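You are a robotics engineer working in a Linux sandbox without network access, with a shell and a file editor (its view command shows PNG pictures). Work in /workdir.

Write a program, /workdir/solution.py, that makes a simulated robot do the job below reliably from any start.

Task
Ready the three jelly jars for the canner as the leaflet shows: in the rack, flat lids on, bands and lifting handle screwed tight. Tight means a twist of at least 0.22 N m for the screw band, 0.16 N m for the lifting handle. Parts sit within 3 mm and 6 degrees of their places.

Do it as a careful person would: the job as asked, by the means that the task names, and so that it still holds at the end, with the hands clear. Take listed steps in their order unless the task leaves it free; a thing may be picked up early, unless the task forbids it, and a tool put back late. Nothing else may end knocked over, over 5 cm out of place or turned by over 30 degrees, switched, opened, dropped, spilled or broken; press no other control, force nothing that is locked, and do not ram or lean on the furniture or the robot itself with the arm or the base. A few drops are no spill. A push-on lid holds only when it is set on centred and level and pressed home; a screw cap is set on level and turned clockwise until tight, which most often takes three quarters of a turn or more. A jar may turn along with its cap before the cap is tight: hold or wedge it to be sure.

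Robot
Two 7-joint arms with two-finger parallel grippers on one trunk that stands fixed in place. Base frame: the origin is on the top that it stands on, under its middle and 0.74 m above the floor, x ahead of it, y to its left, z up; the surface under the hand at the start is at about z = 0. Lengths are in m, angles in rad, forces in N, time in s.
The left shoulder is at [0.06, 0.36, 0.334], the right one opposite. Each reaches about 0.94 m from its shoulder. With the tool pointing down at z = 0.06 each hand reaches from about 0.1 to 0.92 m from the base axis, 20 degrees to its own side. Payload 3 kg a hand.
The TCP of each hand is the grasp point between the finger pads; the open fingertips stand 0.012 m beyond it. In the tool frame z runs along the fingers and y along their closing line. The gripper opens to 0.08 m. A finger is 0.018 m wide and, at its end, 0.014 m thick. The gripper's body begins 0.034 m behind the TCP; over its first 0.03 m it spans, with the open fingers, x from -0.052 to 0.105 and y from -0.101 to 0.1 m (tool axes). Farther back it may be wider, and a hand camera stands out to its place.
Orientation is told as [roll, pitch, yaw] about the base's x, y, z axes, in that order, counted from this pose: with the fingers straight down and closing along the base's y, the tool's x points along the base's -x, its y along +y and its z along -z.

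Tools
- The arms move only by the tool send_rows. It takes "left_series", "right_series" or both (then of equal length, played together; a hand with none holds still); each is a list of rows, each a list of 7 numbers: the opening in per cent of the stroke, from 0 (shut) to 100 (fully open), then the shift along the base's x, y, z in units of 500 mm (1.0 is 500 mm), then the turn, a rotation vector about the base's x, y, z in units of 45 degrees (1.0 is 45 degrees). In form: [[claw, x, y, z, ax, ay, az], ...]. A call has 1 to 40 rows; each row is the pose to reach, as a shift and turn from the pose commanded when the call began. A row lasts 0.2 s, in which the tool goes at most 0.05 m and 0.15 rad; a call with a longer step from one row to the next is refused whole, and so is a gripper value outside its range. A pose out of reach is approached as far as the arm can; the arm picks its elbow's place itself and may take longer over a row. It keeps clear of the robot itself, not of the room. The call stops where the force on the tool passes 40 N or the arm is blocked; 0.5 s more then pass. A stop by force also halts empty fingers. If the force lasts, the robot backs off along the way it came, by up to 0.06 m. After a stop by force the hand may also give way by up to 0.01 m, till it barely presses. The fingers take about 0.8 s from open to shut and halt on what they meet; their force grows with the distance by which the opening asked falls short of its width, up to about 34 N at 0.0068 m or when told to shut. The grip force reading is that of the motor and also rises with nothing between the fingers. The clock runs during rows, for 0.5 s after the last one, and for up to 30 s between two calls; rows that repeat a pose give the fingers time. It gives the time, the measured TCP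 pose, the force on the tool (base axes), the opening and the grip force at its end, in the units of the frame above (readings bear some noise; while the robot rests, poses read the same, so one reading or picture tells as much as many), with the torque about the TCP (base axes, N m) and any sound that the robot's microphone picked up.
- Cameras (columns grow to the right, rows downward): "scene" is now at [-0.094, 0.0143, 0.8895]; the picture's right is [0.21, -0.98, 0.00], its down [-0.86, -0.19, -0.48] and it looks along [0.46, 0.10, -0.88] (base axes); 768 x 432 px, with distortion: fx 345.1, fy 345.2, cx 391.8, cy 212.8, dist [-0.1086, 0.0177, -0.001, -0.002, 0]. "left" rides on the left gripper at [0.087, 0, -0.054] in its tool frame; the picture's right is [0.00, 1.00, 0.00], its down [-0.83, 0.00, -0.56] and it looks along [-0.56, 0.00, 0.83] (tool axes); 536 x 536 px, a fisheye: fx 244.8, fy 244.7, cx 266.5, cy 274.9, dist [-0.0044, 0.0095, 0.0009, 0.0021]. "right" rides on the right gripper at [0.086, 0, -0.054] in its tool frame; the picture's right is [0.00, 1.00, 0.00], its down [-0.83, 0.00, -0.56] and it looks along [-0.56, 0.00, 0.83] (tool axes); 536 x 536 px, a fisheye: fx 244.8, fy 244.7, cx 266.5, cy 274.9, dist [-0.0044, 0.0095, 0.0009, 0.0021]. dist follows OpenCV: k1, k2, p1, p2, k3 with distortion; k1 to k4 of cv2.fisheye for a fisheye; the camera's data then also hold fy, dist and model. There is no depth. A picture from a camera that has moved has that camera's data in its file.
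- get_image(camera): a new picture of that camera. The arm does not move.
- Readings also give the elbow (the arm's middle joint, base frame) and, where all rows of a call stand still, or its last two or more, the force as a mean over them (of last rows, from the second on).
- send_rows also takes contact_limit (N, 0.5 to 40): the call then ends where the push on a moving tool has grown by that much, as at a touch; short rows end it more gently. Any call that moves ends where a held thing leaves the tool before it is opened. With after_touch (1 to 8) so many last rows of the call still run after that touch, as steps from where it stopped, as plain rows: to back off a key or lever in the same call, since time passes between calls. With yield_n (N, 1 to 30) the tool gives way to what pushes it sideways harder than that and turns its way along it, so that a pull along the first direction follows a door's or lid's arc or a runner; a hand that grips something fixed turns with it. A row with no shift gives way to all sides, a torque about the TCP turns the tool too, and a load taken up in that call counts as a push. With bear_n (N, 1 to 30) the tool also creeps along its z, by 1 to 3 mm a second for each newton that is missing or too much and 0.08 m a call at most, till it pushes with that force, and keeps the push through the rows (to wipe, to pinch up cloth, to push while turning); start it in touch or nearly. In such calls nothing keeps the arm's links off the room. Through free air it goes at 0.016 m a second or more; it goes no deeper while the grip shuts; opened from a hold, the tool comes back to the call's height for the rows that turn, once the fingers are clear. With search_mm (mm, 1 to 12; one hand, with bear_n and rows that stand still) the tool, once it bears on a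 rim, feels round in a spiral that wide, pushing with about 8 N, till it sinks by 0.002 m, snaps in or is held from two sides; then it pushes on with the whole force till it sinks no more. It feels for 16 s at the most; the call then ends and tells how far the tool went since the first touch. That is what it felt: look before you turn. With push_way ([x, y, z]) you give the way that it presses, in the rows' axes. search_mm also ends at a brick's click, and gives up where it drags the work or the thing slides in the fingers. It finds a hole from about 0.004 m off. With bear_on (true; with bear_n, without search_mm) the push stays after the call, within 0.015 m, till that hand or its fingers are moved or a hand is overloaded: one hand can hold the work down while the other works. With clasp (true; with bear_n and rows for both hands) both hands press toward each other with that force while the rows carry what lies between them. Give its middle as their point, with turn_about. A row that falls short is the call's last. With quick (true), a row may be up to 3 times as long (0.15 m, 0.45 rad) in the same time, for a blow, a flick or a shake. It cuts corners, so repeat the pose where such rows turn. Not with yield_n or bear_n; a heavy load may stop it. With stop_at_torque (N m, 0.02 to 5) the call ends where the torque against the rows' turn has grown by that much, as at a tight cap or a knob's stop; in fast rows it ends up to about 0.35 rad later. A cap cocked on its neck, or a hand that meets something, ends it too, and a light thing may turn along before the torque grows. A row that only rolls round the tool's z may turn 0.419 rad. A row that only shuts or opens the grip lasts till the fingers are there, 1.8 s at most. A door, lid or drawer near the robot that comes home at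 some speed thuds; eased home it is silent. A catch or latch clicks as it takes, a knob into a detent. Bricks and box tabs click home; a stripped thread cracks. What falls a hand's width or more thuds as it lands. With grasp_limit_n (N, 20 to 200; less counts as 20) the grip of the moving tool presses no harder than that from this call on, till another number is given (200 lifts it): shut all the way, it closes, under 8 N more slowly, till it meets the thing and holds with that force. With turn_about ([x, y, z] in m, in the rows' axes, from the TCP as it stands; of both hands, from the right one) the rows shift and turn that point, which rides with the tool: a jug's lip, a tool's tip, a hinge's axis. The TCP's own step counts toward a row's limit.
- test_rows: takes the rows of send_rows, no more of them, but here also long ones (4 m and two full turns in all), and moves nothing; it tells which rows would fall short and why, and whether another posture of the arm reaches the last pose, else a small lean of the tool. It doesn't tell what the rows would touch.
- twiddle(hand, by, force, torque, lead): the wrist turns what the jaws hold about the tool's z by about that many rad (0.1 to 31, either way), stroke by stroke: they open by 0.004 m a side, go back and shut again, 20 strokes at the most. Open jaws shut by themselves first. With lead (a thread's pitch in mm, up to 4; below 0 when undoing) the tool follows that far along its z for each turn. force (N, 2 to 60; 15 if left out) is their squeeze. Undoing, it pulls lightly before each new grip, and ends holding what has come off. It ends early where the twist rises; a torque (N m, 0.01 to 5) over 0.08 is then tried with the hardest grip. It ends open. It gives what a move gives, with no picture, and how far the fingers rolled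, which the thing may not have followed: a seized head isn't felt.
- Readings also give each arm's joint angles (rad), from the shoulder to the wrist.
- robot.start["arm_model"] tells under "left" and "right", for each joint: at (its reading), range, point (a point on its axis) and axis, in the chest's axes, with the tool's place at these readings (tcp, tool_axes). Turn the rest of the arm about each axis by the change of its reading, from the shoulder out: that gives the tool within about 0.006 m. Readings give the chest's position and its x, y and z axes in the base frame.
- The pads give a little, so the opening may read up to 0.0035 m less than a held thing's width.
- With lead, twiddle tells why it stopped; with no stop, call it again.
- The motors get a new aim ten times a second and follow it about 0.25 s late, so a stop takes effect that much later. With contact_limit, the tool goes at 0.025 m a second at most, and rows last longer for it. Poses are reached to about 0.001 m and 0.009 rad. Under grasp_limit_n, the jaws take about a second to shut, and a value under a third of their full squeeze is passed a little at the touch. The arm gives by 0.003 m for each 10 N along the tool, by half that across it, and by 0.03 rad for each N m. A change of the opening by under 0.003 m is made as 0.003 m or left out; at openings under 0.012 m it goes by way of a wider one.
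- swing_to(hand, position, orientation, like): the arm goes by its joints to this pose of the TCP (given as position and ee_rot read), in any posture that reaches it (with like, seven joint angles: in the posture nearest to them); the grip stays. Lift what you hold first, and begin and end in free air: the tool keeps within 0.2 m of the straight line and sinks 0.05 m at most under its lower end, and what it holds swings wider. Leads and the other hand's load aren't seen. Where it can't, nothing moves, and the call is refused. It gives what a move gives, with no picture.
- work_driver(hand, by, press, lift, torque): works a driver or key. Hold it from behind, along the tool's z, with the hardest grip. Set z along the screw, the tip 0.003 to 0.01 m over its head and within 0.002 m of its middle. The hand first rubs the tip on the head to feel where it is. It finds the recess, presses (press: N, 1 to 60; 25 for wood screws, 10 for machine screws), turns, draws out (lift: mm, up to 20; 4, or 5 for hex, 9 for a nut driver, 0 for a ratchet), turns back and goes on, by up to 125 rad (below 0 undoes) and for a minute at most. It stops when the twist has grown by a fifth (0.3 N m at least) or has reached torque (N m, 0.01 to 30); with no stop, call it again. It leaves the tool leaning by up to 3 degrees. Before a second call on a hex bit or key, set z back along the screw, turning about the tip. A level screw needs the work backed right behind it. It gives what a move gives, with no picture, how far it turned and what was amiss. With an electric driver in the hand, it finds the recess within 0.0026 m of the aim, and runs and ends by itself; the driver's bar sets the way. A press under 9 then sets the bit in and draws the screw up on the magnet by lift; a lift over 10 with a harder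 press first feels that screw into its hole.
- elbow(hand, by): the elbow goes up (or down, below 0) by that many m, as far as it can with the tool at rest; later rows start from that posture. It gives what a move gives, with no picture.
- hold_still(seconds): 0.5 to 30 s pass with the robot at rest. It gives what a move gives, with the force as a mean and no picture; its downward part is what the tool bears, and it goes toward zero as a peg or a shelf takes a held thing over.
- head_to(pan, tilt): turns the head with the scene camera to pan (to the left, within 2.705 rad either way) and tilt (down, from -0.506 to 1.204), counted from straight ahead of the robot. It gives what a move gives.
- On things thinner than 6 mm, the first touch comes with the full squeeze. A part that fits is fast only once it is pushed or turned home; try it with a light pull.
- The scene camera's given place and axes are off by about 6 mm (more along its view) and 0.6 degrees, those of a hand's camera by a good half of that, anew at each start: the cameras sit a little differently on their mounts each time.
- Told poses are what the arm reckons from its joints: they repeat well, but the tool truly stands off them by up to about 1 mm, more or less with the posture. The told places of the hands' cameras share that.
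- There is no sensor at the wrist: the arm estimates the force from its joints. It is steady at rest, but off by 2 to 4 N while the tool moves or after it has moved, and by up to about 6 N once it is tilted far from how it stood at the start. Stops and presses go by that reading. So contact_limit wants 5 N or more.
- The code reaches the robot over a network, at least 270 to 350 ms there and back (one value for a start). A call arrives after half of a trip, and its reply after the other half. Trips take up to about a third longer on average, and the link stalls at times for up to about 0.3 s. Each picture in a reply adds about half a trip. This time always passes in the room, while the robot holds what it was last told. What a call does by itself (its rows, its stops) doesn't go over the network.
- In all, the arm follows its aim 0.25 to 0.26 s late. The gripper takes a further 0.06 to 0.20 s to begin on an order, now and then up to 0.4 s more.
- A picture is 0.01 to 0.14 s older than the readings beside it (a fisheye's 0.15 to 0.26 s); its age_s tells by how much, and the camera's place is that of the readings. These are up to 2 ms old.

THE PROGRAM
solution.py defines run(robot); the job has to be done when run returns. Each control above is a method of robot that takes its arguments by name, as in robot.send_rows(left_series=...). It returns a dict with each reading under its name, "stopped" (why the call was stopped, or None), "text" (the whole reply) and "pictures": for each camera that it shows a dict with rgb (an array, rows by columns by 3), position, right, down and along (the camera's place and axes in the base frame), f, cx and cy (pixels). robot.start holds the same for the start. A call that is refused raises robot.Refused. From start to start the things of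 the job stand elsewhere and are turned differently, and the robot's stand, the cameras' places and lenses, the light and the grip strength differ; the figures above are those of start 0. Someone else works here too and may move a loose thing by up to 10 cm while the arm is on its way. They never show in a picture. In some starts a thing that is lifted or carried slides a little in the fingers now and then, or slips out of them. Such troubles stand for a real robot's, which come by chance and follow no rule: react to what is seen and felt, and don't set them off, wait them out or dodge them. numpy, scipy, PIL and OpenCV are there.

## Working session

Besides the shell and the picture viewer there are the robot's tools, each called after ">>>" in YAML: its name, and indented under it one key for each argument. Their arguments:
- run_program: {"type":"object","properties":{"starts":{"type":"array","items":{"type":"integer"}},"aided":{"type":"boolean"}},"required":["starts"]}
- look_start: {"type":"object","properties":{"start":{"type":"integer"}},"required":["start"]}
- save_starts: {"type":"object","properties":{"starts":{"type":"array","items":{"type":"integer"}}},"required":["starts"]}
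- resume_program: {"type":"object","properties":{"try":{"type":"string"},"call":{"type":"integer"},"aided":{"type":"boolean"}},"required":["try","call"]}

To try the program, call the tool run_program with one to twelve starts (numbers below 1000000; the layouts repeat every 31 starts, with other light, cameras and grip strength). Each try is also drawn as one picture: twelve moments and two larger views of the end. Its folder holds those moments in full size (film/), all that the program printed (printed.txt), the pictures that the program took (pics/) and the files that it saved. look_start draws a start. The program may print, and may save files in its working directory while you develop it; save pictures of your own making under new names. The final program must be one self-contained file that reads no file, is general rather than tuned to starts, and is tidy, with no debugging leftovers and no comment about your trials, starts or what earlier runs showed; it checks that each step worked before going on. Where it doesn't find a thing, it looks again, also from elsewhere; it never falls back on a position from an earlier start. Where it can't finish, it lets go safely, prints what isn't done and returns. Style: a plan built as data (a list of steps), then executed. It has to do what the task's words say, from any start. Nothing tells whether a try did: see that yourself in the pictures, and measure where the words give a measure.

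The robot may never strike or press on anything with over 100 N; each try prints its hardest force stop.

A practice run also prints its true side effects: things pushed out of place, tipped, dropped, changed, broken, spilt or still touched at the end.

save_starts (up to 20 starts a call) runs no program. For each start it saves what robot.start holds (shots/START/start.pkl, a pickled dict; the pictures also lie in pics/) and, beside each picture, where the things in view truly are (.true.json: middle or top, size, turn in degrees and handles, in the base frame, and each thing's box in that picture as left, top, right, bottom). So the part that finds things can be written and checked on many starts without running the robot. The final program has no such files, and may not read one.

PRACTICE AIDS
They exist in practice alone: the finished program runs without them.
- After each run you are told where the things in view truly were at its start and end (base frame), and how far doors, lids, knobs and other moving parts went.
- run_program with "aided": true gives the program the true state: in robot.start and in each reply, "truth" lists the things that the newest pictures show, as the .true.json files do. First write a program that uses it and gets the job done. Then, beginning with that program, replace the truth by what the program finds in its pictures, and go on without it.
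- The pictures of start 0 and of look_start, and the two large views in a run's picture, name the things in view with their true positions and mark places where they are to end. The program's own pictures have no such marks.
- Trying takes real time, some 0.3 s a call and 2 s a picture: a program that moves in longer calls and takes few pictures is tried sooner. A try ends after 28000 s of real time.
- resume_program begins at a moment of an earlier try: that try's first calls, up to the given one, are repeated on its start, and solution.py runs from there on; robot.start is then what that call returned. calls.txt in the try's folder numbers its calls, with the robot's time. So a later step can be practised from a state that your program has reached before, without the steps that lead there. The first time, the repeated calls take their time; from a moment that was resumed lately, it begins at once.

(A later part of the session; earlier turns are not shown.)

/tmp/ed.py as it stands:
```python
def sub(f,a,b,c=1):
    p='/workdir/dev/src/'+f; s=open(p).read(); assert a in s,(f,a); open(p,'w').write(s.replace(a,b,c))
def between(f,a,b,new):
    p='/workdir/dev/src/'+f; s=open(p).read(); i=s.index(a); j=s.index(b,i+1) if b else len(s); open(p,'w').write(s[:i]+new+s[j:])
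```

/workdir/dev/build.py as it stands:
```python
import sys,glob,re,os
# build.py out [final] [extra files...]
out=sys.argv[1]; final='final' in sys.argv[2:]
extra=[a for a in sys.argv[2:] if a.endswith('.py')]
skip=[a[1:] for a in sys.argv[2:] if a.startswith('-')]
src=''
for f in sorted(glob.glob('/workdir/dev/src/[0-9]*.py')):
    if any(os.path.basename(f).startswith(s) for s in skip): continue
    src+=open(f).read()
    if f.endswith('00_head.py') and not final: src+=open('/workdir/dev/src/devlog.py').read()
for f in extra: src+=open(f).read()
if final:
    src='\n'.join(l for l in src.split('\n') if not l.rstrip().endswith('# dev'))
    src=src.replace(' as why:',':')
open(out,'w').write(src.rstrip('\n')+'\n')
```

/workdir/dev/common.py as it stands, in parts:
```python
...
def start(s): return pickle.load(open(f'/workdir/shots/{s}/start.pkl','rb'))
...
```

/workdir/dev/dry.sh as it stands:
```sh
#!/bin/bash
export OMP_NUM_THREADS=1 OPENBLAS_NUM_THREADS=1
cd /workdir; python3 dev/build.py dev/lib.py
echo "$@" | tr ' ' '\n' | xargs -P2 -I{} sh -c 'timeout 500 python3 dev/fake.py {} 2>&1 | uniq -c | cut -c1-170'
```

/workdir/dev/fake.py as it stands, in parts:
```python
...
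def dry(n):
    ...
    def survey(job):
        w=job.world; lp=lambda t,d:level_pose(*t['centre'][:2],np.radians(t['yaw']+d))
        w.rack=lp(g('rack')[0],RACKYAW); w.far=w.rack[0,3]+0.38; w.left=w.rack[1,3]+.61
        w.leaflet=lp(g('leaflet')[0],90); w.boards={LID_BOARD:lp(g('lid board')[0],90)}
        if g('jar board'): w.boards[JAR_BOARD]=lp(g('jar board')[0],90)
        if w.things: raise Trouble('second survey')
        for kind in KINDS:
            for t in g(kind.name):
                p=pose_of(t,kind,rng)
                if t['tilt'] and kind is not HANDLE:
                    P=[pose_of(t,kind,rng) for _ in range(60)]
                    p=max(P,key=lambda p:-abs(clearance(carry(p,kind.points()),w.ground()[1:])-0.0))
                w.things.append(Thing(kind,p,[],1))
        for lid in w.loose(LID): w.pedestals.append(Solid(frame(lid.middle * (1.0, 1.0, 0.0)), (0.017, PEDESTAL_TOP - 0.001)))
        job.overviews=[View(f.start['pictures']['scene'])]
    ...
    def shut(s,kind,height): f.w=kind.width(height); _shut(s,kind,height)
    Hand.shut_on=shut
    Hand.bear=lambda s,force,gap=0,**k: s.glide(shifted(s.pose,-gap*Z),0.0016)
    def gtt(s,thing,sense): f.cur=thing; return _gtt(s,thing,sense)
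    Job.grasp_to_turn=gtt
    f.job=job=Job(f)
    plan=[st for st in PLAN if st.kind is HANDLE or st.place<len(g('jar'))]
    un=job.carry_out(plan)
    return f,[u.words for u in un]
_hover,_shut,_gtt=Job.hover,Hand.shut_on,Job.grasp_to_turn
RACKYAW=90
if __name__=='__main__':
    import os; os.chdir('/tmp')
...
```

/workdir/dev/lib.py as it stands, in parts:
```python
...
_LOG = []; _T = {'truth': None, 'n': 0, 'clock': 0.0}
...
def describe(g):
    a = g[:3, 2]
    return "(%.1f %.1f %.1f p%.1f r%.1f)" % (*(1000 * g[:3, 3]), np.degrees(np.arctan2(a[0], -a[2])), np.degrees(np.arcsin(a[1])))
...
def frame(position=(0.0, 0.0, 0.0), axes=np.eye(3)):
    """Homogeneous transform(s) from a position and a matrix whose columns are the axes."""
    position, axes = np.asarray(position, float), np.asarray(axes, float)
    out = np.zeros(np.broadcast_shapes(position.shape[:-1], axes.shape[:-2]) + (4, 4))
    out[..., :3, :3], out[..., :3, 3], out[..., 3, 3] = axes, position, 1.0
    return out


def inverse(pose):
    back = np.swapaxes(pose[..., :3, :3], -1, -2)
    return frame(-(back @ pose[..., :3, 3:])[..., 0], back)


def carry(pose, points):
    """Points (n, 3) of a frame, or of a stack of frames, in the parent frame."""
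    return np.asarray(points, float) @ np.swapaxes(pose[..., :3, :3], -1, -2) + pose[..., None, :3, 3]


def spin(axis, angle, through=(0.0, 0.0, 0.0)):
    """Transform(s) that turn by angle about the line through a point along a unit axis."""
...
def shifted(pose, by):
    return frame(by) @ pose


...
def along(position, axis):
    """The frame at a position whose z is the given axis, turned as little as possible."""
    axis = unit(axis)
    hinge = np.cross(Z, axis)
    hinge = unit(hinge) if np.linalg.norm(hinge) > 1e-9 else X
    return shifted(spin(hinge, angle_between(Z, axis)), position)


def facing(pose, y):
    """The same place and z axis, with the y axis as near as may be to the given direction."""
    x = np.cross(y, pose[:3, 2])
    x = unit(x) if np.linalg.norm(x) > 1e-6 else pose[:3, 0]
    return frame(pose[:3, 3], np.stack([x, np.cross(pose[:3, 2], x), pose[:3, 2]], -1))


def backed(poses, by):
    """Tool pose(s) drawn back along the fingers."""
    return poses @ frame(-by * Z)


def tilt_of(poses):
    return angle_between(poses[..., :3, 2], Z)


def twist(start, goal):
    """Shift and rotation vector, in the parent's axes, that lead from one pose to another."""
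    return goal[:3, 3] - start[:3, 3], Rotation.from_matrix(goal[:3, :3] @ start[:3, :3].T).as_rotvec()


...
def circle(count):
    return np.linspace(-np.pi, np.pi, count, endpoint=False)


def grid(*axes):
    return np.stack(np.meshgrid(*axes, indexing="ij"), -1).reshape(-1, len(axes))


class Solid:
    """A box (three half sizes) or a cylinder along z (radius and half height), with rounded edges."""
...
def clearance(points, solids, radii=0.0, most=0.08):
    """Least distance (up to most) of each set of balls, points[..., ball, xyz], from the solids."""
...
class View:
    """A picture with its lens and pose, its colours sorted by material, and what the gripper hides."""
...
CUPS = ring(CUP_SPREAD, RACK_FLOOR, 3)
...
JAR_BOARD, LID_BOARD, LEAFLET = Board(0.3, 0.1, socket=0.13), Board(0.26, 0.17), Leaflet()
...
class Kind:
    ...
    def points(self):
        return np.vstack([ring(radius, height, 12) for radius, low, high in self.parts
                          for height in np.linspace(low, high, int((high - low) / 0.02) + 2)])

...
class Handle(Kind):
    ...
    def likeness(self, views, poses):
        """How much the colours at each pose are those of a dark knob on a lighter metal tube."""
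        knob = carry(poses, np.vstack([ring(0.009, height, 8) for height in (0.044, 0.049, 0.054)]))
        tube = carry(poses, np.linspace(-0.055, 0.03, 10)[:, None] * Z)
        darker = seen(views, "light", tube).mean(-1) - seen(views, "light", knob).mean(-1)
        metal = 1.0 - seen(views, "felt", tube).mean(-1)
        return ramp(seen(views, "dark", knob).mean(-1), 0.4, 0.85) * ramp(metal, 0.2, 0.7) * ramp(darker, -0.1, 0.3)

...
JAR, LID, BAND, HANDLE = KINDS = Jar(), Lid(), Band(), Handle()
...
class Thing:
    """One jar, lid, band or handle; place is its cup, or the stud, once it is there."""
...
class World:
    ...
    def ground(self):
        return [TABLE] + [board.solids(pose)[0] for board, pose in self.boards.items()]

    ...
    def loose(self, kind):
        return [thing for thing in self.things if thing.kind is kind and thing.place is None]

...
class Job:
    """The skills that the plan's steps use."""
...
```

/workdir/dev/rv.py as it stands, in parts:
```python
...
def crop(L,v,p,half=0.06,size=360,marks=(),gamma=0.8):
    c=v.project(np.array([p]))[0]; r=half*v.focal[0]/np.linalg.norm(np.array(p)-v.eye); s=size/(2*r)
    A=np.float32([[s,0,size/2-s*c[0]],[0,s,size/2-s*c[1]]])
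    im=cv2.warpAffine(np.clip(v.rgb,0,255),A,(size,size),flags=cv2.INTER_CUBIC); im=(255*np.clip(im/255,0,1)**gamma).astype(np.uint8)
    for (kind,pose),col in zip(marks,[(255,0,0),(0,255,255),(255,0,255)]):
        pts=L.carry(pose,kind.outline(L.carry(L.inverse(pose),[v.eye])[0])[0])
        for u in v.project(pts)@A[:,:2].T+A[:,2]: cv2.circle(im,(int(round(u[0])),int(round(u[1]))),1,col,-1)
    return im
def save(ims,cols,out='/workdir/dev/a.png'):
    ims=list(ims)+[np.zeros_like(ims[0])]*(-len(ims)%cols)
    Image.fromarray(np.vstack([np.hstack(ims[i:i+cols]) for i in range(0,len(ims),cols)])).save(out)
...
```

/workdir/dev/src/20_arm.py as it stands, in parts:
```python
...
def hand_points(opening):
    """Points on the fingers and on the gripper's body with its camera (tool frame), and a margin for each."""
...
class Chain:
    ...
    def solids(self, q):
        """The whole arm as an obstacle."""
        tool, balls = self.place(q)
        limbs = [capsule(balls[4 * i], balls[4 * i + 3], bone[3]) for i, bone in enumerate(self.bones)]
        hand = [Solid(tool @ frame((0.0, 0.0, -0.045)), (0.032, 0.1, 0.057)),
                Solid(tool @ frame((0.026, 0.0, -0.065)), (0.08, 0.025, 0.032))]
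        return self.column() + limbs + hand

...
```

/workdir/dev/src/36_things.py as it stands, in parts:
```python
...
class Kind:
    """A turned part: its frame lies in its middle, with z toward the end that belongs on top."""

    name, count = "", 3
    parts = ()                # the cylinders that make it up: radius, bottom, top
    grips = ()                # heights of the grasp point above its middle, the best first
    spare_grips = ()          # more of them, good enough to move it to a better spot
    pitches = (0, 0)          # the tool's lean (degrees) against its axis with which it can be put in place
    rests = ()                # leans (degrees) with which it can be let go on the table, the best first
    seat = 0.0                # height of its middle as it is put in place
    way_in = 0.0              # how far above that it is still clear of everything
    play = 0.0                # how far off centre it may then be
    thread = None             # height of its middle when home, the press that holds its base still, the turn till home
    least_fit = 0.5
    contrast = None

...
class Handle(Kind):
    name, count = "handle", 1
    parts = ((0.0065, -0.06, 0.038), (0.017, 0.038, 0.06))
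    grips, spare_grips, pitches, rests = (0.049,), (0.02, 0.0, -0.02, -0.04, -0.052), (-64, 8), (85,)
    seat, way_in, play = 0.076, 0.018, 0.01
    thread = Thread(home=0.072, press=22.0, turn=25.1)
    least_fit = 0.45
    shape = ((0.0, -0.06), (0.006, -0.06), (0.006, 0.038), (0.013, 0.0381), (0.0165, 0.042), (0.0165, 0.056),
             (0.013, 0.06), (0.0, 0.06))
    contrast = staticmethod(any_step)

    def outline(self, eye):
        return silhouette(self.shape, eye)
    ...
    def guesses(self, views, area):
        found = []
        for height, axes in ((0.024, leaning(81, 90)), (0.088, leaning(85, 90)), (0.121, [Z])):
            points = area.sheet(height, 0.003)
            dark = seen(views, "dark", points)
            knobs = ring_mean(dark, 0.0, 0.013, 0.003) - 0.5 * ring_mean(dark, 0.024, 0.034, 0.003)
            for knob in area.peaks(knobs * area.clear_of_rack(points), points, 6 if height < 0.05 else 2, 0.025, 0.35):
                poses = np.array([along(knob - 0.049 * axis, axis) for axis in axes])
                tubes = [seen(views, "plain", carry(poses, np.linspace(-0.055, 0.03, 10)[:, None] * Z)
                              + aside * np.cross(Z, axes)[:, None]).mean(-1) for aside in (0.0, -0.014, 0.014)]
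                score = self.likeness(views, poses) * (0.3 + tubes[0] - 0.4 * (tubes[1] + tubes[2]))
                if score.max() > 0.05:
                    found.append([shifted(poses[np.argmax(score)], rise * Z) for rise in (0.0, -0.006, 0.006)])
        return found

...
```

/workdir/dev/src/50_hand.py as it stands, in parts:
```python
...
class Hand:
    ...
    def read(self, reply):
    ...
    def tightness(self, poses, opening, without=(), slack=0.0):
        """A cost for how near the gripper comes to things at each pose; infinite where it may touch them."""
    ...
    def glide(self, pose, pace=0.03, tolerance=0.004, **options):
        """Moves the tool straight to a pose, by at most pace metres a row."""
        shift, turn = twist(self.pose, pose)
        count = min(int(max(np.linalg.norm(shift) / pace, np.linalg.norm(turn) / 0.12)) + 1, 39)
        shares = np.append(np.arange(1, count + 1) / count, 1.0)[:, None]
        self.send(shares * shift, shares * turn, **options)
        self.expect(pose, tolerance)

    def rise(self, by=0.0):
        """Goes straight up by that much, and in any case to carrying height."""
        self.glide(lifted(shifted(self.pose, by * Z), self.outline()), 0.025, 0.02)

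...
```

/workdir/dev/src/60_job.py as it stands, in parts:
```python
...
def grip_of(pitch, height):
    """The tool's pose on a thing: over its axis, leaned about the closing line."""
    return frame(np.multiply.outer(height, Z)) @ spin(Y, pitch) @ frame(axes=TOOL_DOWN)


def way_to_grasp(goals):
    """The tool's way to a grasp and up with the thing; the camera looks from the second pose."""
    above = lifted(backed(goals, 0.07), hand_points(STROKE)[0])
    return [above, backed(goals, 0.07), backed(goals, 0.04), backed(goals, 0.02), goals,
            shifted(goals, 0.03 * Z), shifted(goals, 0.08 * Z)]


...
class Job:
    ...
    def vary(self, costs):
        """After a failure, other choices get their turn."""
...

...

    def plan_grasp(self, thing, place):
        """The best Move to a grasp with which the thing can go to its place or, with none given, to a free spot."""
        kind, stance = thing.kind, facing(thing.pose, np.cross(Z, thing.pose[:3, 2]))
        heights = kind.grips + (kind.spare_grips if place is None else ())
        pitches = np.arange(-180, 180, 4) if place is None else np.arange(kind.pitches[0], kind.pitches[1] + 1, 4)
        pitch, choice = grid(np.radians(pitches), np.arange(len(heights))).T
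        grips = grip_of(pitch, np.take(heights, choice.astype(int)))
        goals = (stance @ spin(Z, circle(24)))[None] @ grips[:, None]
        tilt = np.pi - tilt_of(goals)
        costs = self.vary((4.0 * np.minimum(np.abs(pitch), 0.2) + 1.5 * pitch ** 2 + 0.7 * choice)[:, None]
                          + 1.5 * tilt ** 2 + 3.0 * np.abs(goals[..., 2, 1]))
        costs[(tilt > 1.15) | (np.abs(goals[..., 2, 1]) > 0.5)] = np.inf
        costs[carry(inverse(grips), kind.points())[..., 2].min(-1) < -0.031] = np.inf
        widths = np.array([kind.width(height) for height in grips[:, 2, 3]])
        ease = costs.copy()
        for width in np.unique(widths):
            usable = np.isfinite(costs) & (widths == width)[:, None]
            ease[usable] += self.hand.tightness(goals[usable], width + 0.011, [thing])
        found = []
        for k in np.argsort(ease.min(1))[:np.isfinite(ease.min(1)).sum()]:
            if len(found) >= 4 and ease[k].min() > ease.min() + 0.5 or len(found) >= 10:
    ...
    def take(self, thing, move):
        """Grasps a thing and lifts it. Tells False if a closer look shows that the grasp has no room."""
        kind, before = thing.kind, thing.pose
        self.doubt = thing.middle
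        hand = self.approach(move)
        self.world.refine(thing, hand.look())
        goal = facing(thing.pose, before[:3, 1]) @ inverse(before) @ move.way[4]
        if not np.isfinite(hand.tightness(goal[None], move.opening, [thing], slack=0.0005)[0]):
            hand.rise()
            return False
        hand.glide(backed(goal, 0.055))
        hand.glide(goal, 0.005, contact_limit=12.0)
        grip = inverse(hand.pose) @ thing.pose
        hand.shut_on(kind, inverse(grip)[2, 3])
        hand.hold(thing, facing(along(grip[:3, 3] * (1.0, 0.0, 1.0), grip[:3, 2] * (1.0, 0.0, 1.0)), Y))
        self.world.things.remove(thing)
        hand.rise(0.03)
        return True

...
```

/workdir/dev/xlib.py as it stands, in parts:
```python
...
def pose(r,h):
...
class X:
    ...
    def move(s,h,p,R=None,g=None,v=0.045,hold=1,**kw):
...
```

```bash
cd /workdir; python3 - <<'E'
s=open('dev/fake.py').read()
s=s.replace("""                w.things.append(Thing(kind,p,[],1))""","""                if t['tilt'] and kind is HANDLE:
                    tl=np.radians(t['tilt']); V=[View(f.start['pictures']['scene'])]
                    P=[along(np.array(t['centre']),[np.sin(tl)*np.cos(a),np.sin(tl)*np.sin(a),np.cos(tl)]) for a in np.radians(t['yaw']+np.array([270,90,180,0]))]
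                    p=max(P,key=lambda p:HANDLE.likeness(V,shifted(p,grid((-.008,0,.008),(-.008,0,.008),(0,)))).max())
                if ONLY and kind is not HANDLE:
                    k=len([x for x in w.things if x.kind is kind]); th=Thing(kind,frame((*carry(w.rack,CUPS)[k,:2],kind.thread.home if kind.thread else kind.seat)),[],1); th.place=k; w.tight[k]=True; w.things.append(th); continue
                w.things.append(Thing(kind,p,[],1))""")
s=s.replace("RACKYAW=90","RACKYAW=90\nimport os; ONLY=os.environ.get('ONLY')")
s=s.replace("        for lid in w.loose(LID): w.pedestals.append(Solid(frame(lid.middle * (1.0, 1.0, 0.0)),","        for lid in g('lid'): w.pedestals.append(Solid(frame(np.array(lid['centre']) * (1.0, 1.0, 0.0)),")
s=s.replace("[u.words for u in un]","[u.words for u in un]+[sum(1 for l in open(S._LOG[0].name) if l.startswith('PLAN'))]")
open('dev/fake.py','w').write(s)
E
ONLY=1 dev/dry.sh $(seq 0 30)
```

```text
      7 Trying again: there is no room to grasp a handle
      1 1 calls 13 clock 23 cpu 1.7 ['lifting handle onto the stud', 'lifting handle tight', 14]
      1 0 calls 74 clock 199 cpu 10.3 [1]
      1 3 calls 78 clock 208 cpu 9.7 [1]
      7 Trying again: there is no room to grasp a handle
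      1 4 calls 11 clock 18 cpu 0.6 ['lifting handle onto the stud', 'lifting handle tight', 14]
      1 2 calls 84 clock 223 cpu 34.1 [3]
      1 5 calls 70 clock 195 cpu 15.0 [1]
      1 6 calls 81 clock 214 cpu 12.1 [1]
      7 Trying again: there is no room to grasp a handle
      1 8 calls 11 clock 19 cpu 0.9 ['lifting handle onto the stud', 'lifting handle tight', 14]
      7 Trying again: there is no room to grasp a handle
      1 9 calls 12 clock 20 cpu 1.6 ['lifting handle onto the stud', 'lifting handle tight', 14]
      1 7 calls 86 clock 224 cpu 17.1 [3]
      1 10 calls 77 clock 206 cpu 11.2 [1]
      1 11 calls 73 clock 200 cpu 11.7 [1]
      7 Trying again: there is no room to grasp a handle
      1 no ik
      1 13 calls 14 clock 26 cpu 1.2 ['lifting handle onto the stud', 'lifting handle tight', 14]
      1 14 calls 68 clock 190 cpu 6.5 [1]
      1 12 calls 79 clock 216 cpu 17.8 [1]
      1 15 calls 86 clock 231 cpu 24.2 [1]
      7 Trying again: there is no room to grasp a handle
      1 17 calls 11 clock 19 cpu 0.6 ['lifting handle onto the stud', 'lifting handle tight', 14]
      7 Trying again: there is no room to grasp a handle
      1 18 calls 11 clock 18 cpu 0.9 ['lifting handle onto the stud', 'lifting handle tight', 14]
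      1 16 calls 97 clock 249 cpu 26.4 [3]
      1 19 calls 81 clock 216 cpu 16.4 [3]
      1 20 calls 68 clock 191 cpu 9.5 [1]
      7 Trying again: there is no room to grasp a handle
      1 21 calls 12 clock 22 cpu 1.1 ['lifting handle onto the stud', 'lifting handle tight', 14]
      1 23 calls 85 clock 226 cpu 10.6 [3]
      1 24 calls 69 clock 190 cpu 15.2 [1]
      1 25 calls 93 clock 237 cpu 10.6 [3]
      1 26 calls 71 clock 194 cpu 8.0 [1]
      1 Trying again: the left arm has no clear way
      1 22 calls 104 clock 256 cpu 52.0 [7]
      1 27 calls 81 clock 216 cpu 16.8 [1]
      1 29 calls 70 clock 187 cpu 8.7 [1]
      7 Trying again: there is no room to grasp a handle
      1 30 calls 13 clock 22 cpu 0.8 ['lifting handle onto the stud', 'lifting handle tight', 14]
      1 28 calls 86 clock 224 cpu 23.2 [3]
```

```bash
cd /workdir; cat > /tmp/hv.py <<'E'
import sys,os; os.environ['ONLY']='1'; sys.path.insert(0,'/workdir/dev')
import fake; from fake import *
import rv, lib
ims=[]
def fetch(job,kind,place):
    w=job.world; th=w.loose(kind)[0]; v=job.overviews[0]
    print(n,th.middle,th.pose[:3,2].round(2),'gaps',[round(float(clearance(carry(th.pose,kind.points()),[s])),3) for s in w.ground()+JAR_BOARD.solids(w.boards[JAR_BOARD])[1:]],'leaflet',clearance(carry(th.pose,kind.points()),LEAFLET.solids(w.leaflet)).round(3))
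    ims.append(rv.crop(lib,v,th.middle,0.13,330,[(kind,th.pose)],0.7)); raise SystemExit
Job.fetch=fetch
for n in map(int,sys.argv[1:]):
    S._LOG[:]=[open('/tmp/x.txt','w')]
    try: dry(n)
    except SystemExit: pass
rv.save(ims,3)
E
python3 /tmp/hv.py 1 4 8 9 13 17 18 21 30
```

```text
1 [0.524 0.063 0.013] [ 0.98 -0.17  0.09] gaps [-0.0, 0.08, -0.011, -0.002] leaflet -0.016
4 [0.51  0.444 0.019] [-0.85 -0.49  0.21] gaps [0.0, 0.08, -0.002, 0.006] leaflet 0.06
8 [0.451 0.446 0.019] [-0.82  0.57 -0.03] gaps [-0.0, 0.08, 0.001, 0.002] leaflet 0.032
9 [0.452 0.081 0.02 ] [-0.69 -0.72 -0.05] gaps [0.0, 0.08, 0.001, 0.012] leaflet -0.005
13 [0.486 0.132 0.02 ] [-0.79  0.61 -0.07] gaps [-0.001, 0.08, 0.002, 0.01] leaflet 0.005
17 [0.496 0.428 0.02 ] [-0.68  0.73 -0.07] gaps [-0.001, 0.08, 0.001, 0.008] leaflet 0.001
18 [0.495 0.131 0.019] [-0.59  0.78  0.21] gaps [0.0, 0.08, -0.002, 0.001] leaflet 0.001
21 [0.409 0.086 0.018] [-0.96 -0.28 -0.03] gaps [-0.001, 0.08, 0.0, 0.026] leaflet 0.073
30 [0.495 0.041 0.02 ] [-0.68  0.7   0.21] gaps [0.001, 0.08, -0.0, 0.0] leaflet 0.007
```

View /workdir/dev/a.png

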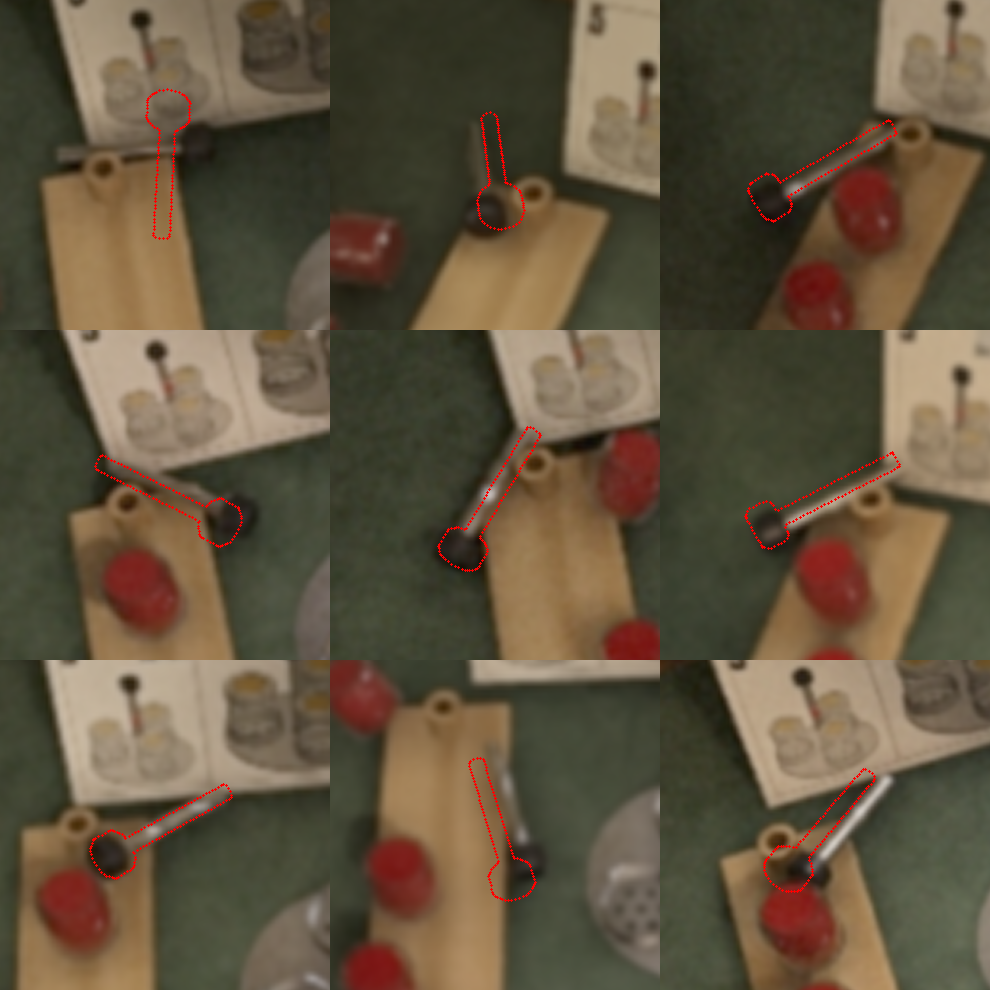

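```bash
cd /workdir; python3 - <<'E'
import sys; sys.path.insert(0,'/tmp')
from ed import *
sub('36_things.py','''    pitches = (0, 0) ''','''    shorts = (0.0,)           # how far the grasp point may stay short of its axis, for the fingertips' sake
    pitches = (0, 0) ''')
sub('36_things.py','''(0.049,), (0.02, 0.0, -0.02, -0.04, -0.052), (-64, 8), (85,)
''','''(0.049,), (0.02, 0.0, -0.02, -0.04, -0.052), (-88, 8), (85,)
    shorts = (0.0, 0.005, 0.008)
''')
between('60_job.py','    def plan_grasp(','        found = []','''    def plan_grasp(self, thing, place):
        """The best Move to a grasp with which the thing can go to its place or, with none given, to a free spot."""
        kind, stance = thing.kind, facing(thing.pose, np.cross(Z, thing.pose[:3, 2]))
        grips, widths, costs = grips_on(kind, place is None)
        goals = (stance @ spin(Z, circle(24)))[None] @ grips[:, None]
        tilt = np.pi - tilt_of(goals)
        costs = self.vary(costs[:, None] + 1.5 * tilt ** 2 + 3.0 * np.abs(goals[..., 2, 1]))
        costs[(tilt > 1.15) | (np.abs(goals[..., 2, 1]) > 0.5)] = np.inf
        ease = costs.copy()
        for width in np.unique(widths):
            usable = np.isfinite(costs) & (widths == width)[:, None]
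            ease[usable] += self.hand.tightness(goals[usable], width + 0.011, [thing])
''')
sub('60_job.py','''def way_to_grasp(''','''def grips_on(kind, only_to_move):
    """The tool's poses on a kind of thing that touch it with the pads alone, their widths and their costs."""
    heights = np.array(kind.grips + (kind.spare_grips if only_to_move else ()))
    pitches = np.arange(-176, 180, 8) if only_to_move else np.arange(kind.pitches[0], kind.pitches[1] + 1, 4)
    pitch, choice, short = grid(np.radians(pitches), np.arange(len(heights)), kind.shorts).T
    heights = heights[choice.astype(int)]
    grips, widths = backed(grip_of(pitch, heights), short[:, None]), np.array([kind.width(h) for h in heights])
    costs = 4.0 * np.minimum(np.abs(pitch), 0.2) + 1.5 * pitch ** 2 + 0.7 * choice + 2e4 * short ** 2
    fingers = carry(grips, np.array([hand_points(width + 0.004)[0] for width in widths]))
    clear = clearance(fingers, kind.solids(frame())) > 0.0015
    clear &= carry(inverse(grips), kind.points())[..., 2].min(-1) > -0.031
    return grips[clear], widths[clear], costs[clear]


def way_to_grasp(''')
sub('60_job.py','''        hand.glide(goal, 0.005, contact_limit=12.0)
        grip =''','''        hand.reach(goal)
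        grip =''')
sub('60_job.py','''        hand.glide(goal, 0.005, contact_limit=12.0)
        hand.shut_on''','''        hand.reach(goal)
        hand.shut_on''')
sub('50_hand.py','''    def rise(self''','''    def reach(self, pose):
        """Goes slowly into a grasp; a touch just short of it is near enough."""
        try:
            self.glide(pose, 0.005, contact_limit=12.0)
        except Trouble:
            if np.linalg.norm(twist(self.pose, pose)[0]) > 0.003:
                raise
            self.glide(backed(self.pose, 0.002))

    def rise(self''')
E
ONLY=1 dev/dry.sh 4 8 9 13 17 18 21 22 30 7 16 19 23 25 28
```

```text
      1 Traceback (most recent call last):
      1   File "/workdir/dev/fake.py", line 80, in <module>
      1     t=time.time(); S._LOG[:]=[open(f'/tmp/dry{n}.txt','w',buffering=1)]; f,un=dry(n); print(n,'calls',f.n,'clock',round(f.r['clock']),'cpu',round(time.time()-t,1)
      1                                                                               ~~~^^^
      1   File "/workdir/dev/fake.py", line 72, in dry
      1     un=job.carry_out(plan)
      1   File "/workdir/dev/lib.py", line 2029, in carry_out
      1     step.action(self, step.kind, step.place)
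      1     ~~~~~~~~~~~^^^^^^^^^^^^^^^^^^^^^^^^^^^^^
      1   File "/workdir/dev/lib.py", line 1877, in put
      1     hand = next((hand for hand in self.hands if hand.held), None) or self.fetch(kind, place)
      1                                                                      ~~~~~~~~~~^^^^^^^^^^^^^
      1   File "/workdir/dev/lib.py", line 1864, in fetch
      1     move = self.plan_grasp(thing, goal)
      1   File "/workdir/dev/lib.py", line 1754, in plan_grasp
      1     log("     option", hand.side, "pitch %.0f h %.3f open %.3f cost %.1f + %.1f" % (np.degrees(pitch[k]), grips[k, 2, 3], move.opening, move.cost, onward.cost))  
      1                                                                                                ^^^^^
      1 NameError: name 'pitch' is not defined
      1 Traceback (most recent call last):
      1   File "/workdir/dev/fake.py", line 80, in <module>
      1     t=time.time(); S._LOG[:]=[open(f'/tmp/dry{n}.txt','w',buffering=1)]; f,un=dry(n); print(n,'calls',f.n,'clock',round(f.r['clock']),'cpu',round(time.time()-t,1)
      1                                                                               ~~~^^^
      1   File "/workdir/dev/fake.py", line 72, in dry
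      1     un=job.carry_out(plan)
      1   File "/workdir/dev/lib.py", line 2029, in carry_out
      1     step.action(self, step.kind, step.place)
      1     ~~~~~~~~~~~^^^^^^^^^^^^^^^^^^^^^^^^^^^^^
      1   File "/workdir/dev/lib.py", line 1877, in put
      1     hand = next((hand for hand in self.hands if hand.held), None) or self.fetch(kind, place)
      1                                                                      ~~~~~~~~~~^^^^^^^^^^^^^
      1   File "/workdir/dev/lib.py", line 1864, in fetch
      1     move = self.plan_grasp(thing, goal)
      1   File "/workdir/dev/lib.py", line 1754, in plan_grasp
      1     log("     option", hand.side, "pitch %.0f h %.3f open %.3f cost %.1f + %.1f" % (np.degrees(pitch[k]), grips[k, 2, 3], move.opening, move.cost, onward.cost))  
      1                                                                                                ^^^^^
      1 NameError: name 'pitch' is not defined
      1 Traceback (most recent call last):
      1   File "/workdir/dev/fake.py", line 80, in <module>
      1     t=time.time(); S._LOG[:]=[open(f'/tmp/dry{n}.txt','w',buffering=1)]; f,un=dry(n); print(n,'calls',f.n,'clock',round(f.r['clock']),'cpu',round(time.time()-t,1)
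      1                                                                               ~~~^^^
      1   File "/workdir/dev/fake.py", line 72, in dry
      1     un=job.carry_out(plan)
      1   File "/workdir/dev/lib.py", line 2029, in carry_out
      1     step.action(self, step.kind, step.place)
      1     ~~~~~~~~~~~^^^^^^^^^^^^^^^^^^^^^^^^^^^^^
      1   File "/workdir/dev/lib.py", line 1877, in put
      1     hand = next((hand for hand in self.hands if hand.held), None) or self.fetch(kind, place)
      1                                                                      ~~~~~~~~~~^^^^^^^^^^^^^
      1   File "/workdir/dev/lib.py", line 1864, in fetch
      1     move = self.plan_grasp(thing, goal)
      1   File "/workdir/dev/lib.py", line 1754, in plan_grasp
      1     log("     option", hand.side, "pitch %.0f h %.3f open %.3f cost %.1f + %.1f" % (np.degrees(pitch[k]), grips[k, 2, 3], move.opening, move.cost, onward.cost))  
      1                                                                                                ^^^^^
      1 NameError: name 'pitch' is not defined
      1 Traceback (most recent call last):
      1   File "/workdir/dev/fake.py", line 80, in <module>
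      1     t=time.time(); S._LOG[:]=[open(f'/tmp/dry{n}.txt','w',buffering=1)]; f,un=dry(n); print(n,'calls',f.n,'clock',round(f.r['clock']),'cpu',round(time.time()-t,1)
      1                                                                               ~~~^^^
      1   File "/workdir/dev/fake.py", line 72, in dry
      1     un=job.carry_out(plan)
      1   File "/workdir/dev/lib.py", line 2029, in carry_out
      1     step.action(self, step.kind, step.place)
      1     ~~~~~~~~~~~^^^^^^^^^^^^^^^^^^^^^^^^^^^^^
      1   File "/workdir/dev/lib.py", line 1877, in put
      1     hand = next((hand for hand in self.hands if hand.held), None) or self.fetch(kind, place)
      1                                                                      ~~~~~~~~~~^^^^^^^^^^^^^
      1   File "/workdir/dev/lib.py", line 1864, in fetch
      1     move = self.plan_grasp(thing, goal)
      1   File "/workdir/dev/lib.py", line 1754, in plan_grasp
      1     log("     option", hand.side, "pitch %.0f h %.3f open %.3f cost %.1f + %.1f" % (np.degrees(pitch[k]), grips[k, 2, 3], move.opening, move.cost, onward.cost))  
      1                                                                                                ^^^^^
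      1 NameError: name 'pitch' is not defined
      1 Traceback (most recent call last):
      1   File "/workdir/dev/fake.py", line 80, in <module>
      1     t=time.time(); S._LOG[:]=[open(f'/tmp/dry{n}.txt','w',buffering=1)]; f,un=dry(n); print(n,'calls',f.n,'clock',round(f.r['clock']),'cpu',round(time.time()-t,1)
      1                                                                               ~~~^^^
      1   File "/workdir/dev/fake.py", line 72, in dry
      1     un=job.carry_out(plan)
      1   File "/workdir/dev/lib.py", line 2029, in carry_out
      1     step.action(self, step.kind, step.place)
      1     ~~~~~~~~~~~^^^^^^^^^^^^^^^^^^^^^^^^^^^^^
      1   File "/workdir/dev/lib.py", line 1877, in put
      1     hand = next((hand for hand in self.hands if hand.held), None) or self.fetch(kind, place)
      1                                                                      ~~~~~~~~~~^^^^^^^^^^^^^
      1   File "/workdir/dev/lib.py", line 1864, in fetch
      1     move = self.plan_grasp(thing, goal)
      1   File "/workdir/dev/lib.py", line 1754, in plan_grasp
      1     log("     option", hand.side, "pitch %.0f h %.3f open %.3f cost %.1f + %.1f" % (np.degrees(pitch[k]), grips[k, 2, 3], move.opening, move.cost, onward.cost))  
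      1                                                                                                ^^^^^
      1 NameError: name 'pitch' is not defined
      1 Traceback (most recent call last):
      1   File "/workdir/dev/fake.py", line 80, in <module>
      1     t=time.time(); S._LOG[:]=[open(f'/tmp/dry{n}.txt','w',buffering=1)]; f,un=dry(n); print(n,'calls',f.n,'clock',round(f.r['clock']),'cpu',round(time.time()-t,1)
      1                                                                               ~~~^^^
      1   File "/workdir/dev/fake.py", line 72, in dry
      1     un=job.carry_out(plan)
      1   File "/workdir/dev/lib.py", line 2029, in carry_out
      1     step.action(self, step.kind, step.place)
      1     ~~~~~~~~~~~^^^^^^^^^^^^^^^^^^^^^^^^^^^^^
      1   File "/workdir/dev/lib.py", line 1877, in put
      1     hand = next((hand for hand in self.hands if hand.held), None) or self.fetch(kind, place)
      1                                                                      ~~~~~~~~~~^^^^^^^^^^^^^
      1   File "/workdir/dev/lib.py", line 1864, in fetch
      1     move = self.plan_grasp(thing, goal)
      1   File "/workdir/dev/lib.py", line 1754, in plan_grasp
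      1     log("     option", hand.side, "pitch %.0f h %.3f open %.3f cost %.1f + %.1f" % (np.degrees(pitch[k]), grips[k, 2, 3], move.opening, move.cost, onward.cost))  
      1                                                                                                ^^^^^
      1 NameError: name 'pitch' is not defined
      1 Traceback (most recent call last):
      1   File "/workdir/dev/fake.py", line 80, in <module>
      1     t=time.time(); S._LOG[:]=[open(f'/tmp/dry{n}.txt','w',buffering=1)]; f,un=dry(n); print(n,'calls',f.n,'clock',round(f.r['clock']),'cpu',round(time.time()-t,1)
      1                                                                               ~~~^^^
      1   File "/workdir/dev/fake.py", line 72, in dry
      1     un=job.carry_out(plan)
      1   File "/workdir/dev/lib.py", line 2029, in carry_out
      1     step.action(self, step.kind, step.place)
      1     ~~~~~~~~~~~^^^^^^^^^^^^^^^^^^^^^^^^^^^^^
      1   File "/workdir/dev/lib.py", line 1877, in put
      1     hand = next((hand for hand in self.hands if hand.held), None) or self.fetch(kind, place)
      1                                                                      ~~~~~~~~~~^^^^^^^^^^^^^
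      1   File "/workdir/dev/lib.py", line 1864, in fetch
      1     move = self.plan_grasp(thing, goal)
      1   File "/workdir/dev/lib.py", line 1754, in plan_grasp
      1     log("     option", hand.side, "pitch %.0f h %.3f open %.3f cost %.1f + %.1f" % (np.degrees(pitch[k]), grips[k, 2, 3], move.opening, move.cost, onward.cost))  
      1                                                                                                ^^^^^
      1 NameError: name 'pitch' is not defined
      1 Traceback (most recent call last):
      1   File "/workdir/dev/fake.py", line 80, in <module>
      1     t=time.time(); S._LOG[:]=[open(f'/tmp/dry{n}.txt','w',buffering=1)]; f,un=dry(n); print(n,'calls',f.n,'clock',round(f.r['clock']),'cpu',round(time.time()-t,1)
      1                                                                               ~~~^^^
      1   File "/workdir/dev/fake.py", line 72, in dry
      1     un=job.carry_out(plan)
      1   File "/workdir/dev/lib.py", line 2029, in carry_out
      1     step.action(self, step.kind, step.place)
      1     ~~~~~~~~~~~^^^^^^^^^^^^^^^^^^^^^^^^^^^^^
      1   File "/workdir/dev/lib.py", line 1877, in put
      1     hand = next((hand for hand in self.hands if hand.held), None) or self.fetch(kind, place)
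      1                                                                      ~~~~~~~~~~^^^^^^^^^^^^^
      1   File "/workdir/dev/lib.py", line 1864, in fetch
      1     move = self.plan_grasp(thing, goal)
      1   File "/workdir/dev/lib.py", line 1754, in plan_grasp
      1     log("     option", hand.side, "pitch %.0f h %.3f open %.3f cost %.1f + %.1f" % (np.degrees(pitch[k]), grips[k, 2, 3], move.opening, move.cost, onward.cost))  
      1                                                                                                ^^^^^
      1 NameError: name 'pitch' is not defined
      1 Traceback (most recent call last):
      1   File "/workdir/dev/fake.py", line 80, in <module>
      1     t=time.time(); S._LOG[:]=[open(f'/tmp/dry{n}.txt','w',buffering=1)]; f,un=dry(n); print(n,'calls',f.n,'clock',round(f.r['clock']),'cpu',round(time.time()-t,1)
      1                                                                               ~~~^^^
      1   File "/workdir/dev/fake.py", line 72, in dry
      1     un=job.carry_out(plan)
      1   File "/workdir/dev/lib.py", line 2029, in carry_out
      1     step.action(self, step.kind, step.place)
      1     ~~~~~~~~~~~^^^^^^^^^^^^^^^^^^^^^^^^^^^^^
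      1   File "/workdir/dev/lib.py", line 1877, in put
      1     hand = next((hand for hand in self.hands if hand.held), None) or self.fetch(kind, place)
      1                                                                      ~~~~~~~~~~^^^^^^^^^^^^^
      1   File "/workdir/dev/lib.py", line 1864, in fetch
      1     move = self.plan_grasp(thing, goal)
      1   File "/workdir/dev/lib.py", line 1754, in plan_grasp
      1     log("     option", hand.side, "pitch %.0f h %.3f open %.3f cost %.1f + %.1f" % (np.degrees(pitch[k]), grips[k, 2, 3], move.opening, move.cost, onward.cost))  
      1                                                                                                ^^^^^
      1 NameError: name 'pitch' is not defined
      1 Traceback (most recent call last):
      1   File "/workdir/dev/fake.py", line 80, in <module>
      1     t=time.time(); S._LOG[:]=[open(f'/tmp/dry{n}.txt','w',buffering=1)]; f,un=dry(n); print(n,'calls',f.n,'clock',round(f.r['clock']),'cpu',round(time.time()-t,1)
      1                                                                               ~~~^^^
      1   File "/workdir/dev/fake.py", line 72, in dry
      1     un=job.carry_out(plan)
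      1   File "/workdir/dev/lib.py", line 2029, in carry_out
      1     step.action(self, step.kind, step.place)
      1     ~~~~~~~~~~~^^^^^^^^^^^^^^^^^^^^^^^^^^^^^
      1   File "/workdir/dev/lib.py", line 1877, in put
      1     hand = next((hand for hand in self.hands if hand.held), None) or self.fetch(kind, place)
      1                                                                      ~~~~~~~~~~^^^^^^^^^^^^^
      1   File "/workdir/dev/lib.py", line 1864, in fetch
      1     move = self.plan_grasp(thing, goal)
      1   File "/workdir/dev/lib.py", line 1754, in plan_grasp
      1     log("     option", hand.side, "pitch %.0f h %.3f open %.3f cost %.1f + %.1f" % (np.degrees(pitch[k]), grips[k, 2, 3], move.opening, move.cost, onward.cost))  
      1                                                                                                ^^^^^
      1 NameError: name 'pitch' is not defined
      7 Trying again: there is no room to grasp a handle
      1 30 calls 13 clock 22 cpu 2.9 ['lifting handle onto the stud', 'lifting handle tight', 14]
      1 Traceback (most recent call last):
      1   File "/workdir/dev/fake.py", line 80, in <module>
      1     t=time.time(); S._LOG[:]=[open(f'/tmp/dry{n}.txt','w',buffering=1)]; f,un=dry(n); print(n,'calls',f.n,'clock',round(f.r['clock']),'cpu',round(time.time()-t,1)
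      1                                                                               ~~~^^^
      1   File "/workdir/dev/fake.py", line 72, in dry
      1     un=job.carry_out(plan)
      1   File "/workdir/dev/lib.py", line 2029, in carry_out
      1     step.action(self, step.kind, step.place)
      1     ~~~~~~~~~~~^^^^^^^^^^^^^^^^^^^^^^^^^^^^^
      1   File "/workdir/dev/lib.py", line 1877, in put
      1     hand = next((hand for hand in self.hands if hand.held), None) or self.fetch(kind, place)
      1                                                                      ~~~~~~~~~~^^^^^^^^^^^^^
      1   File "/workdir/dev/lib.py", line 1864, in fetch
      1     move = self.plan_grasp(thing, goal)
      1   File "/workdir/dev/lib.py", line 1754, in plan_grasp
      1     log("     option", hand.side, "pitch %.0f h %.3f open %.3f cost %.1f + %.1f" % (np.degrees(pitch[k]), grips[k, 2, 3], move.opening, move.cost, onward.cost))  
      1                                                                                                ^^^^^
      1 NameError: name 'pitch' is not defined
      1 Traceback (most recent call last):
      1   File "/workdir/dev/fake.py", line 80, in <module>
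      1     t=time.time(); S._LOG[:]=[open(f'/tmp/dry{n}.txt','w',buffering=1)]; f,un=dry(n); print(n,'calls',f.n,'clock',round(f.r['clock']),'cpu',round(time.time()-t,1)
      1                                                                               ~~~^^^
      1   File "/workdir/dev/fake.py", line 72, in dry
      1     un=job.carry_out(plan)
      1   File "/workdir/dev/lib.py", line 2029, in carry_out
      1     step.action(self, step.kind, step.place)
      1     ~~~~~~~~~~~^^^^^^^^^^^^^^^^^^^^^^^^^^^^^
      1   File "/workdir/dev/lib.py", line 1877, in put
      1     hand = next((hand for hand in self.hands if hand.held), None) or self.fetch(kind, place)
      1                                                                      ~~~~~~~~~~^^^^^^^^^^^^^
      1   File "/workdir/dev/lib.py", line 1864, in fetch
      1     move = self.plan_grasp(thing, goal)
      1   File "/workdir/dev/lib.py", line 1754, in plan_grasp
      1     log("     option", hand.side, "pitch %.0f h %.3f open %.3f cost %.1f + %.1f" % (np.degrees(pitch[k]), grips[k, 2, 3], move.opening, move.cost, onward.cost))  
      1                                                                                                ^^^^^
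      1 NameError: name 'pitch' is not defined
      1 Traceback (most recent call last):
      1   File "/workdir/dev/fake.py", line 80, in <module>
      1     t=time.time(); S._LOG[:]=[open(f'/tmp/dry{n}.txt','w',buffering=1)]; f,un=dry(n); print(n,'calls',f.n,'clock',round(f.r['clock']),'cpu',round(time.time()-t,1)
      1                                                                               ~~~^^^
      1   File "/workdir/dev/fake.py", line 72, in dry
      1     un=job.carry_out(plan)
      1   File "/workdir/dev/lib.py", line 2029, in carry_out
      1     step.action(self, step.kind, step.place)
      1     ~~~~~~~~~~~^^^^^^^^^^^^^^^^^^^^^^^^^^^^^
      1   File "/workdir/dev/lib.py", line 1877, in put
      1     hand = next((hand for hand in self.hands if hand.held), None) or self.fetch(kind, place)
      1                                                                      ~~~~~~~~~~^^^^^^^^^^^^^
      1   File "/workdir/dev/lib.py", line 1864, in fetch
      1     move = self.plan_grasp(thing, goal)
      1   File "/workdir/dev/lib.py", line 1754, in plan_grasp
      1     log("     option", hand.side, "pitch %.0f h %.3f open %.3f cost %.1f + %.1f" % (np.degrees(pitch[k]), grips[k, 2, 3], move.opening, move.cost, onward.cost))  
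      1                                                                                                ^^^^^
      1 NameError: name 'pitch' is not defined
      1 Traceback (most recent call last):
      1   File "/workdir/dev/fake.py", line 80, in <module>
      1     t=time.time(); S._LOG[:]=[open(f'/tmp/dry{n}.txt','w',buffering=1)]; f,un=dry(n); print(n,'calls',f.n,'clock',round(f.r['clock']),'cpu',round(time.time()-t,1)
      1                                                                               ~~~^^^
      1   File "/workdir/dev/fake.py", line 72, in dry
      1     un=job.carry_out(plan)
      1   File "/workdir/dev/lib.py", line 2029, in carry_out
      1     step.action(self, step.kind, step.place)
      1     ~~~~~~~~~~~^^^^^^^^^^^^^^^^^^^^^^^^^^^^^
      1   File "/workdir/dev/lib.py", line 1877, in put
      1     hand = next((hand for hand in self.hands if hand.held), None) or self.fetch(kind, place)
      1                                                                      ~~~~~~~~~~^^^^^^^^^^^^^
      1   File "/workdir/dev/lib.py", line 1864, in fetch
      1     move = self.plan_grasp(thing, goal)
      1   File "/workdir/dev/lib.py", line 1754, in plan_grasp
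      1     log("     option", hand.side, "pitch %.0f h %.3f open %.3f cost %.1f + %.1f" % (np.degrees(pitch[k]), grips[k, 2, 3], move.opening, move.cost, onward.cost))  
      1                                                                                                ^^^^^
      1 NameError: name 'pitch' is not defined
```

```bash
cd /workdir; python3 - <<'E'
import sys; sys.path.insert(0,'/tmp')
from ed import *
sub('60_job.py','''"pitch %.0f h %.3f open %.3f cost %.1f + %.1f" % (np.degrees(pitch[k]), grips[k, 2, 3], move.opening''','''describe(inverse(grips[k])), "open %.3f cost %.1f + %.1f" % (move.opening''')
E
sed -i 's/| uniq -c | cut/| uniq -c | tail -4 | cut/' dev/dry.sh; ONLY=1 dev/dry.sh 4 8 9 13 17 18 21 22 7 16 19 23 25 28
```

```text
      1 4 calls 93 clock 240 cpu 14.9 [3]
      1 8 calls 72 clock 200 cpu 22.1 [1]
      1 9 calls 74 clock 203 cpu 10.4 [1]
      1 13 calls 84 clock 227 cpu 14.1 [1]
      1 17 calls 79 clock 212 cpu 11.1 [1]
      7 Trying again: the right arm has no way to put the handle down
      1 While clearing the hands: the right arm has no way to put the handle down
      1 21 calls 19 clock 37 cpu 10.8 ['lifting handle onto the stud', 'lifting handle tight', 2]
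      1 18 calls 88 clock 231 cpu 19.5 [3]
      1 22 calls 88 clock 232 cpu 18.9 [3]
      1 7 calls 73 clock 202 cpu 11.5 [1]
      1 19 calls 81 clock 215 cpu 12.4 [3]
      7 Trying again: the right arm has no way to put the handle down
      1 While clearing the hands: the right arm has no way to put the handle down
      1 16 calls 24 clock 47 cpu 14.3 ['lifting handle onto the stud', 'lifting handle tight', 2]
      1 25 calls 92 clock 234 cpu 10.3 [3]
      1 23 calls 82 clock 219 cpu 13.5 [3]
      1 28 calls 71 clock 196 cpu 6.6 [1]
```

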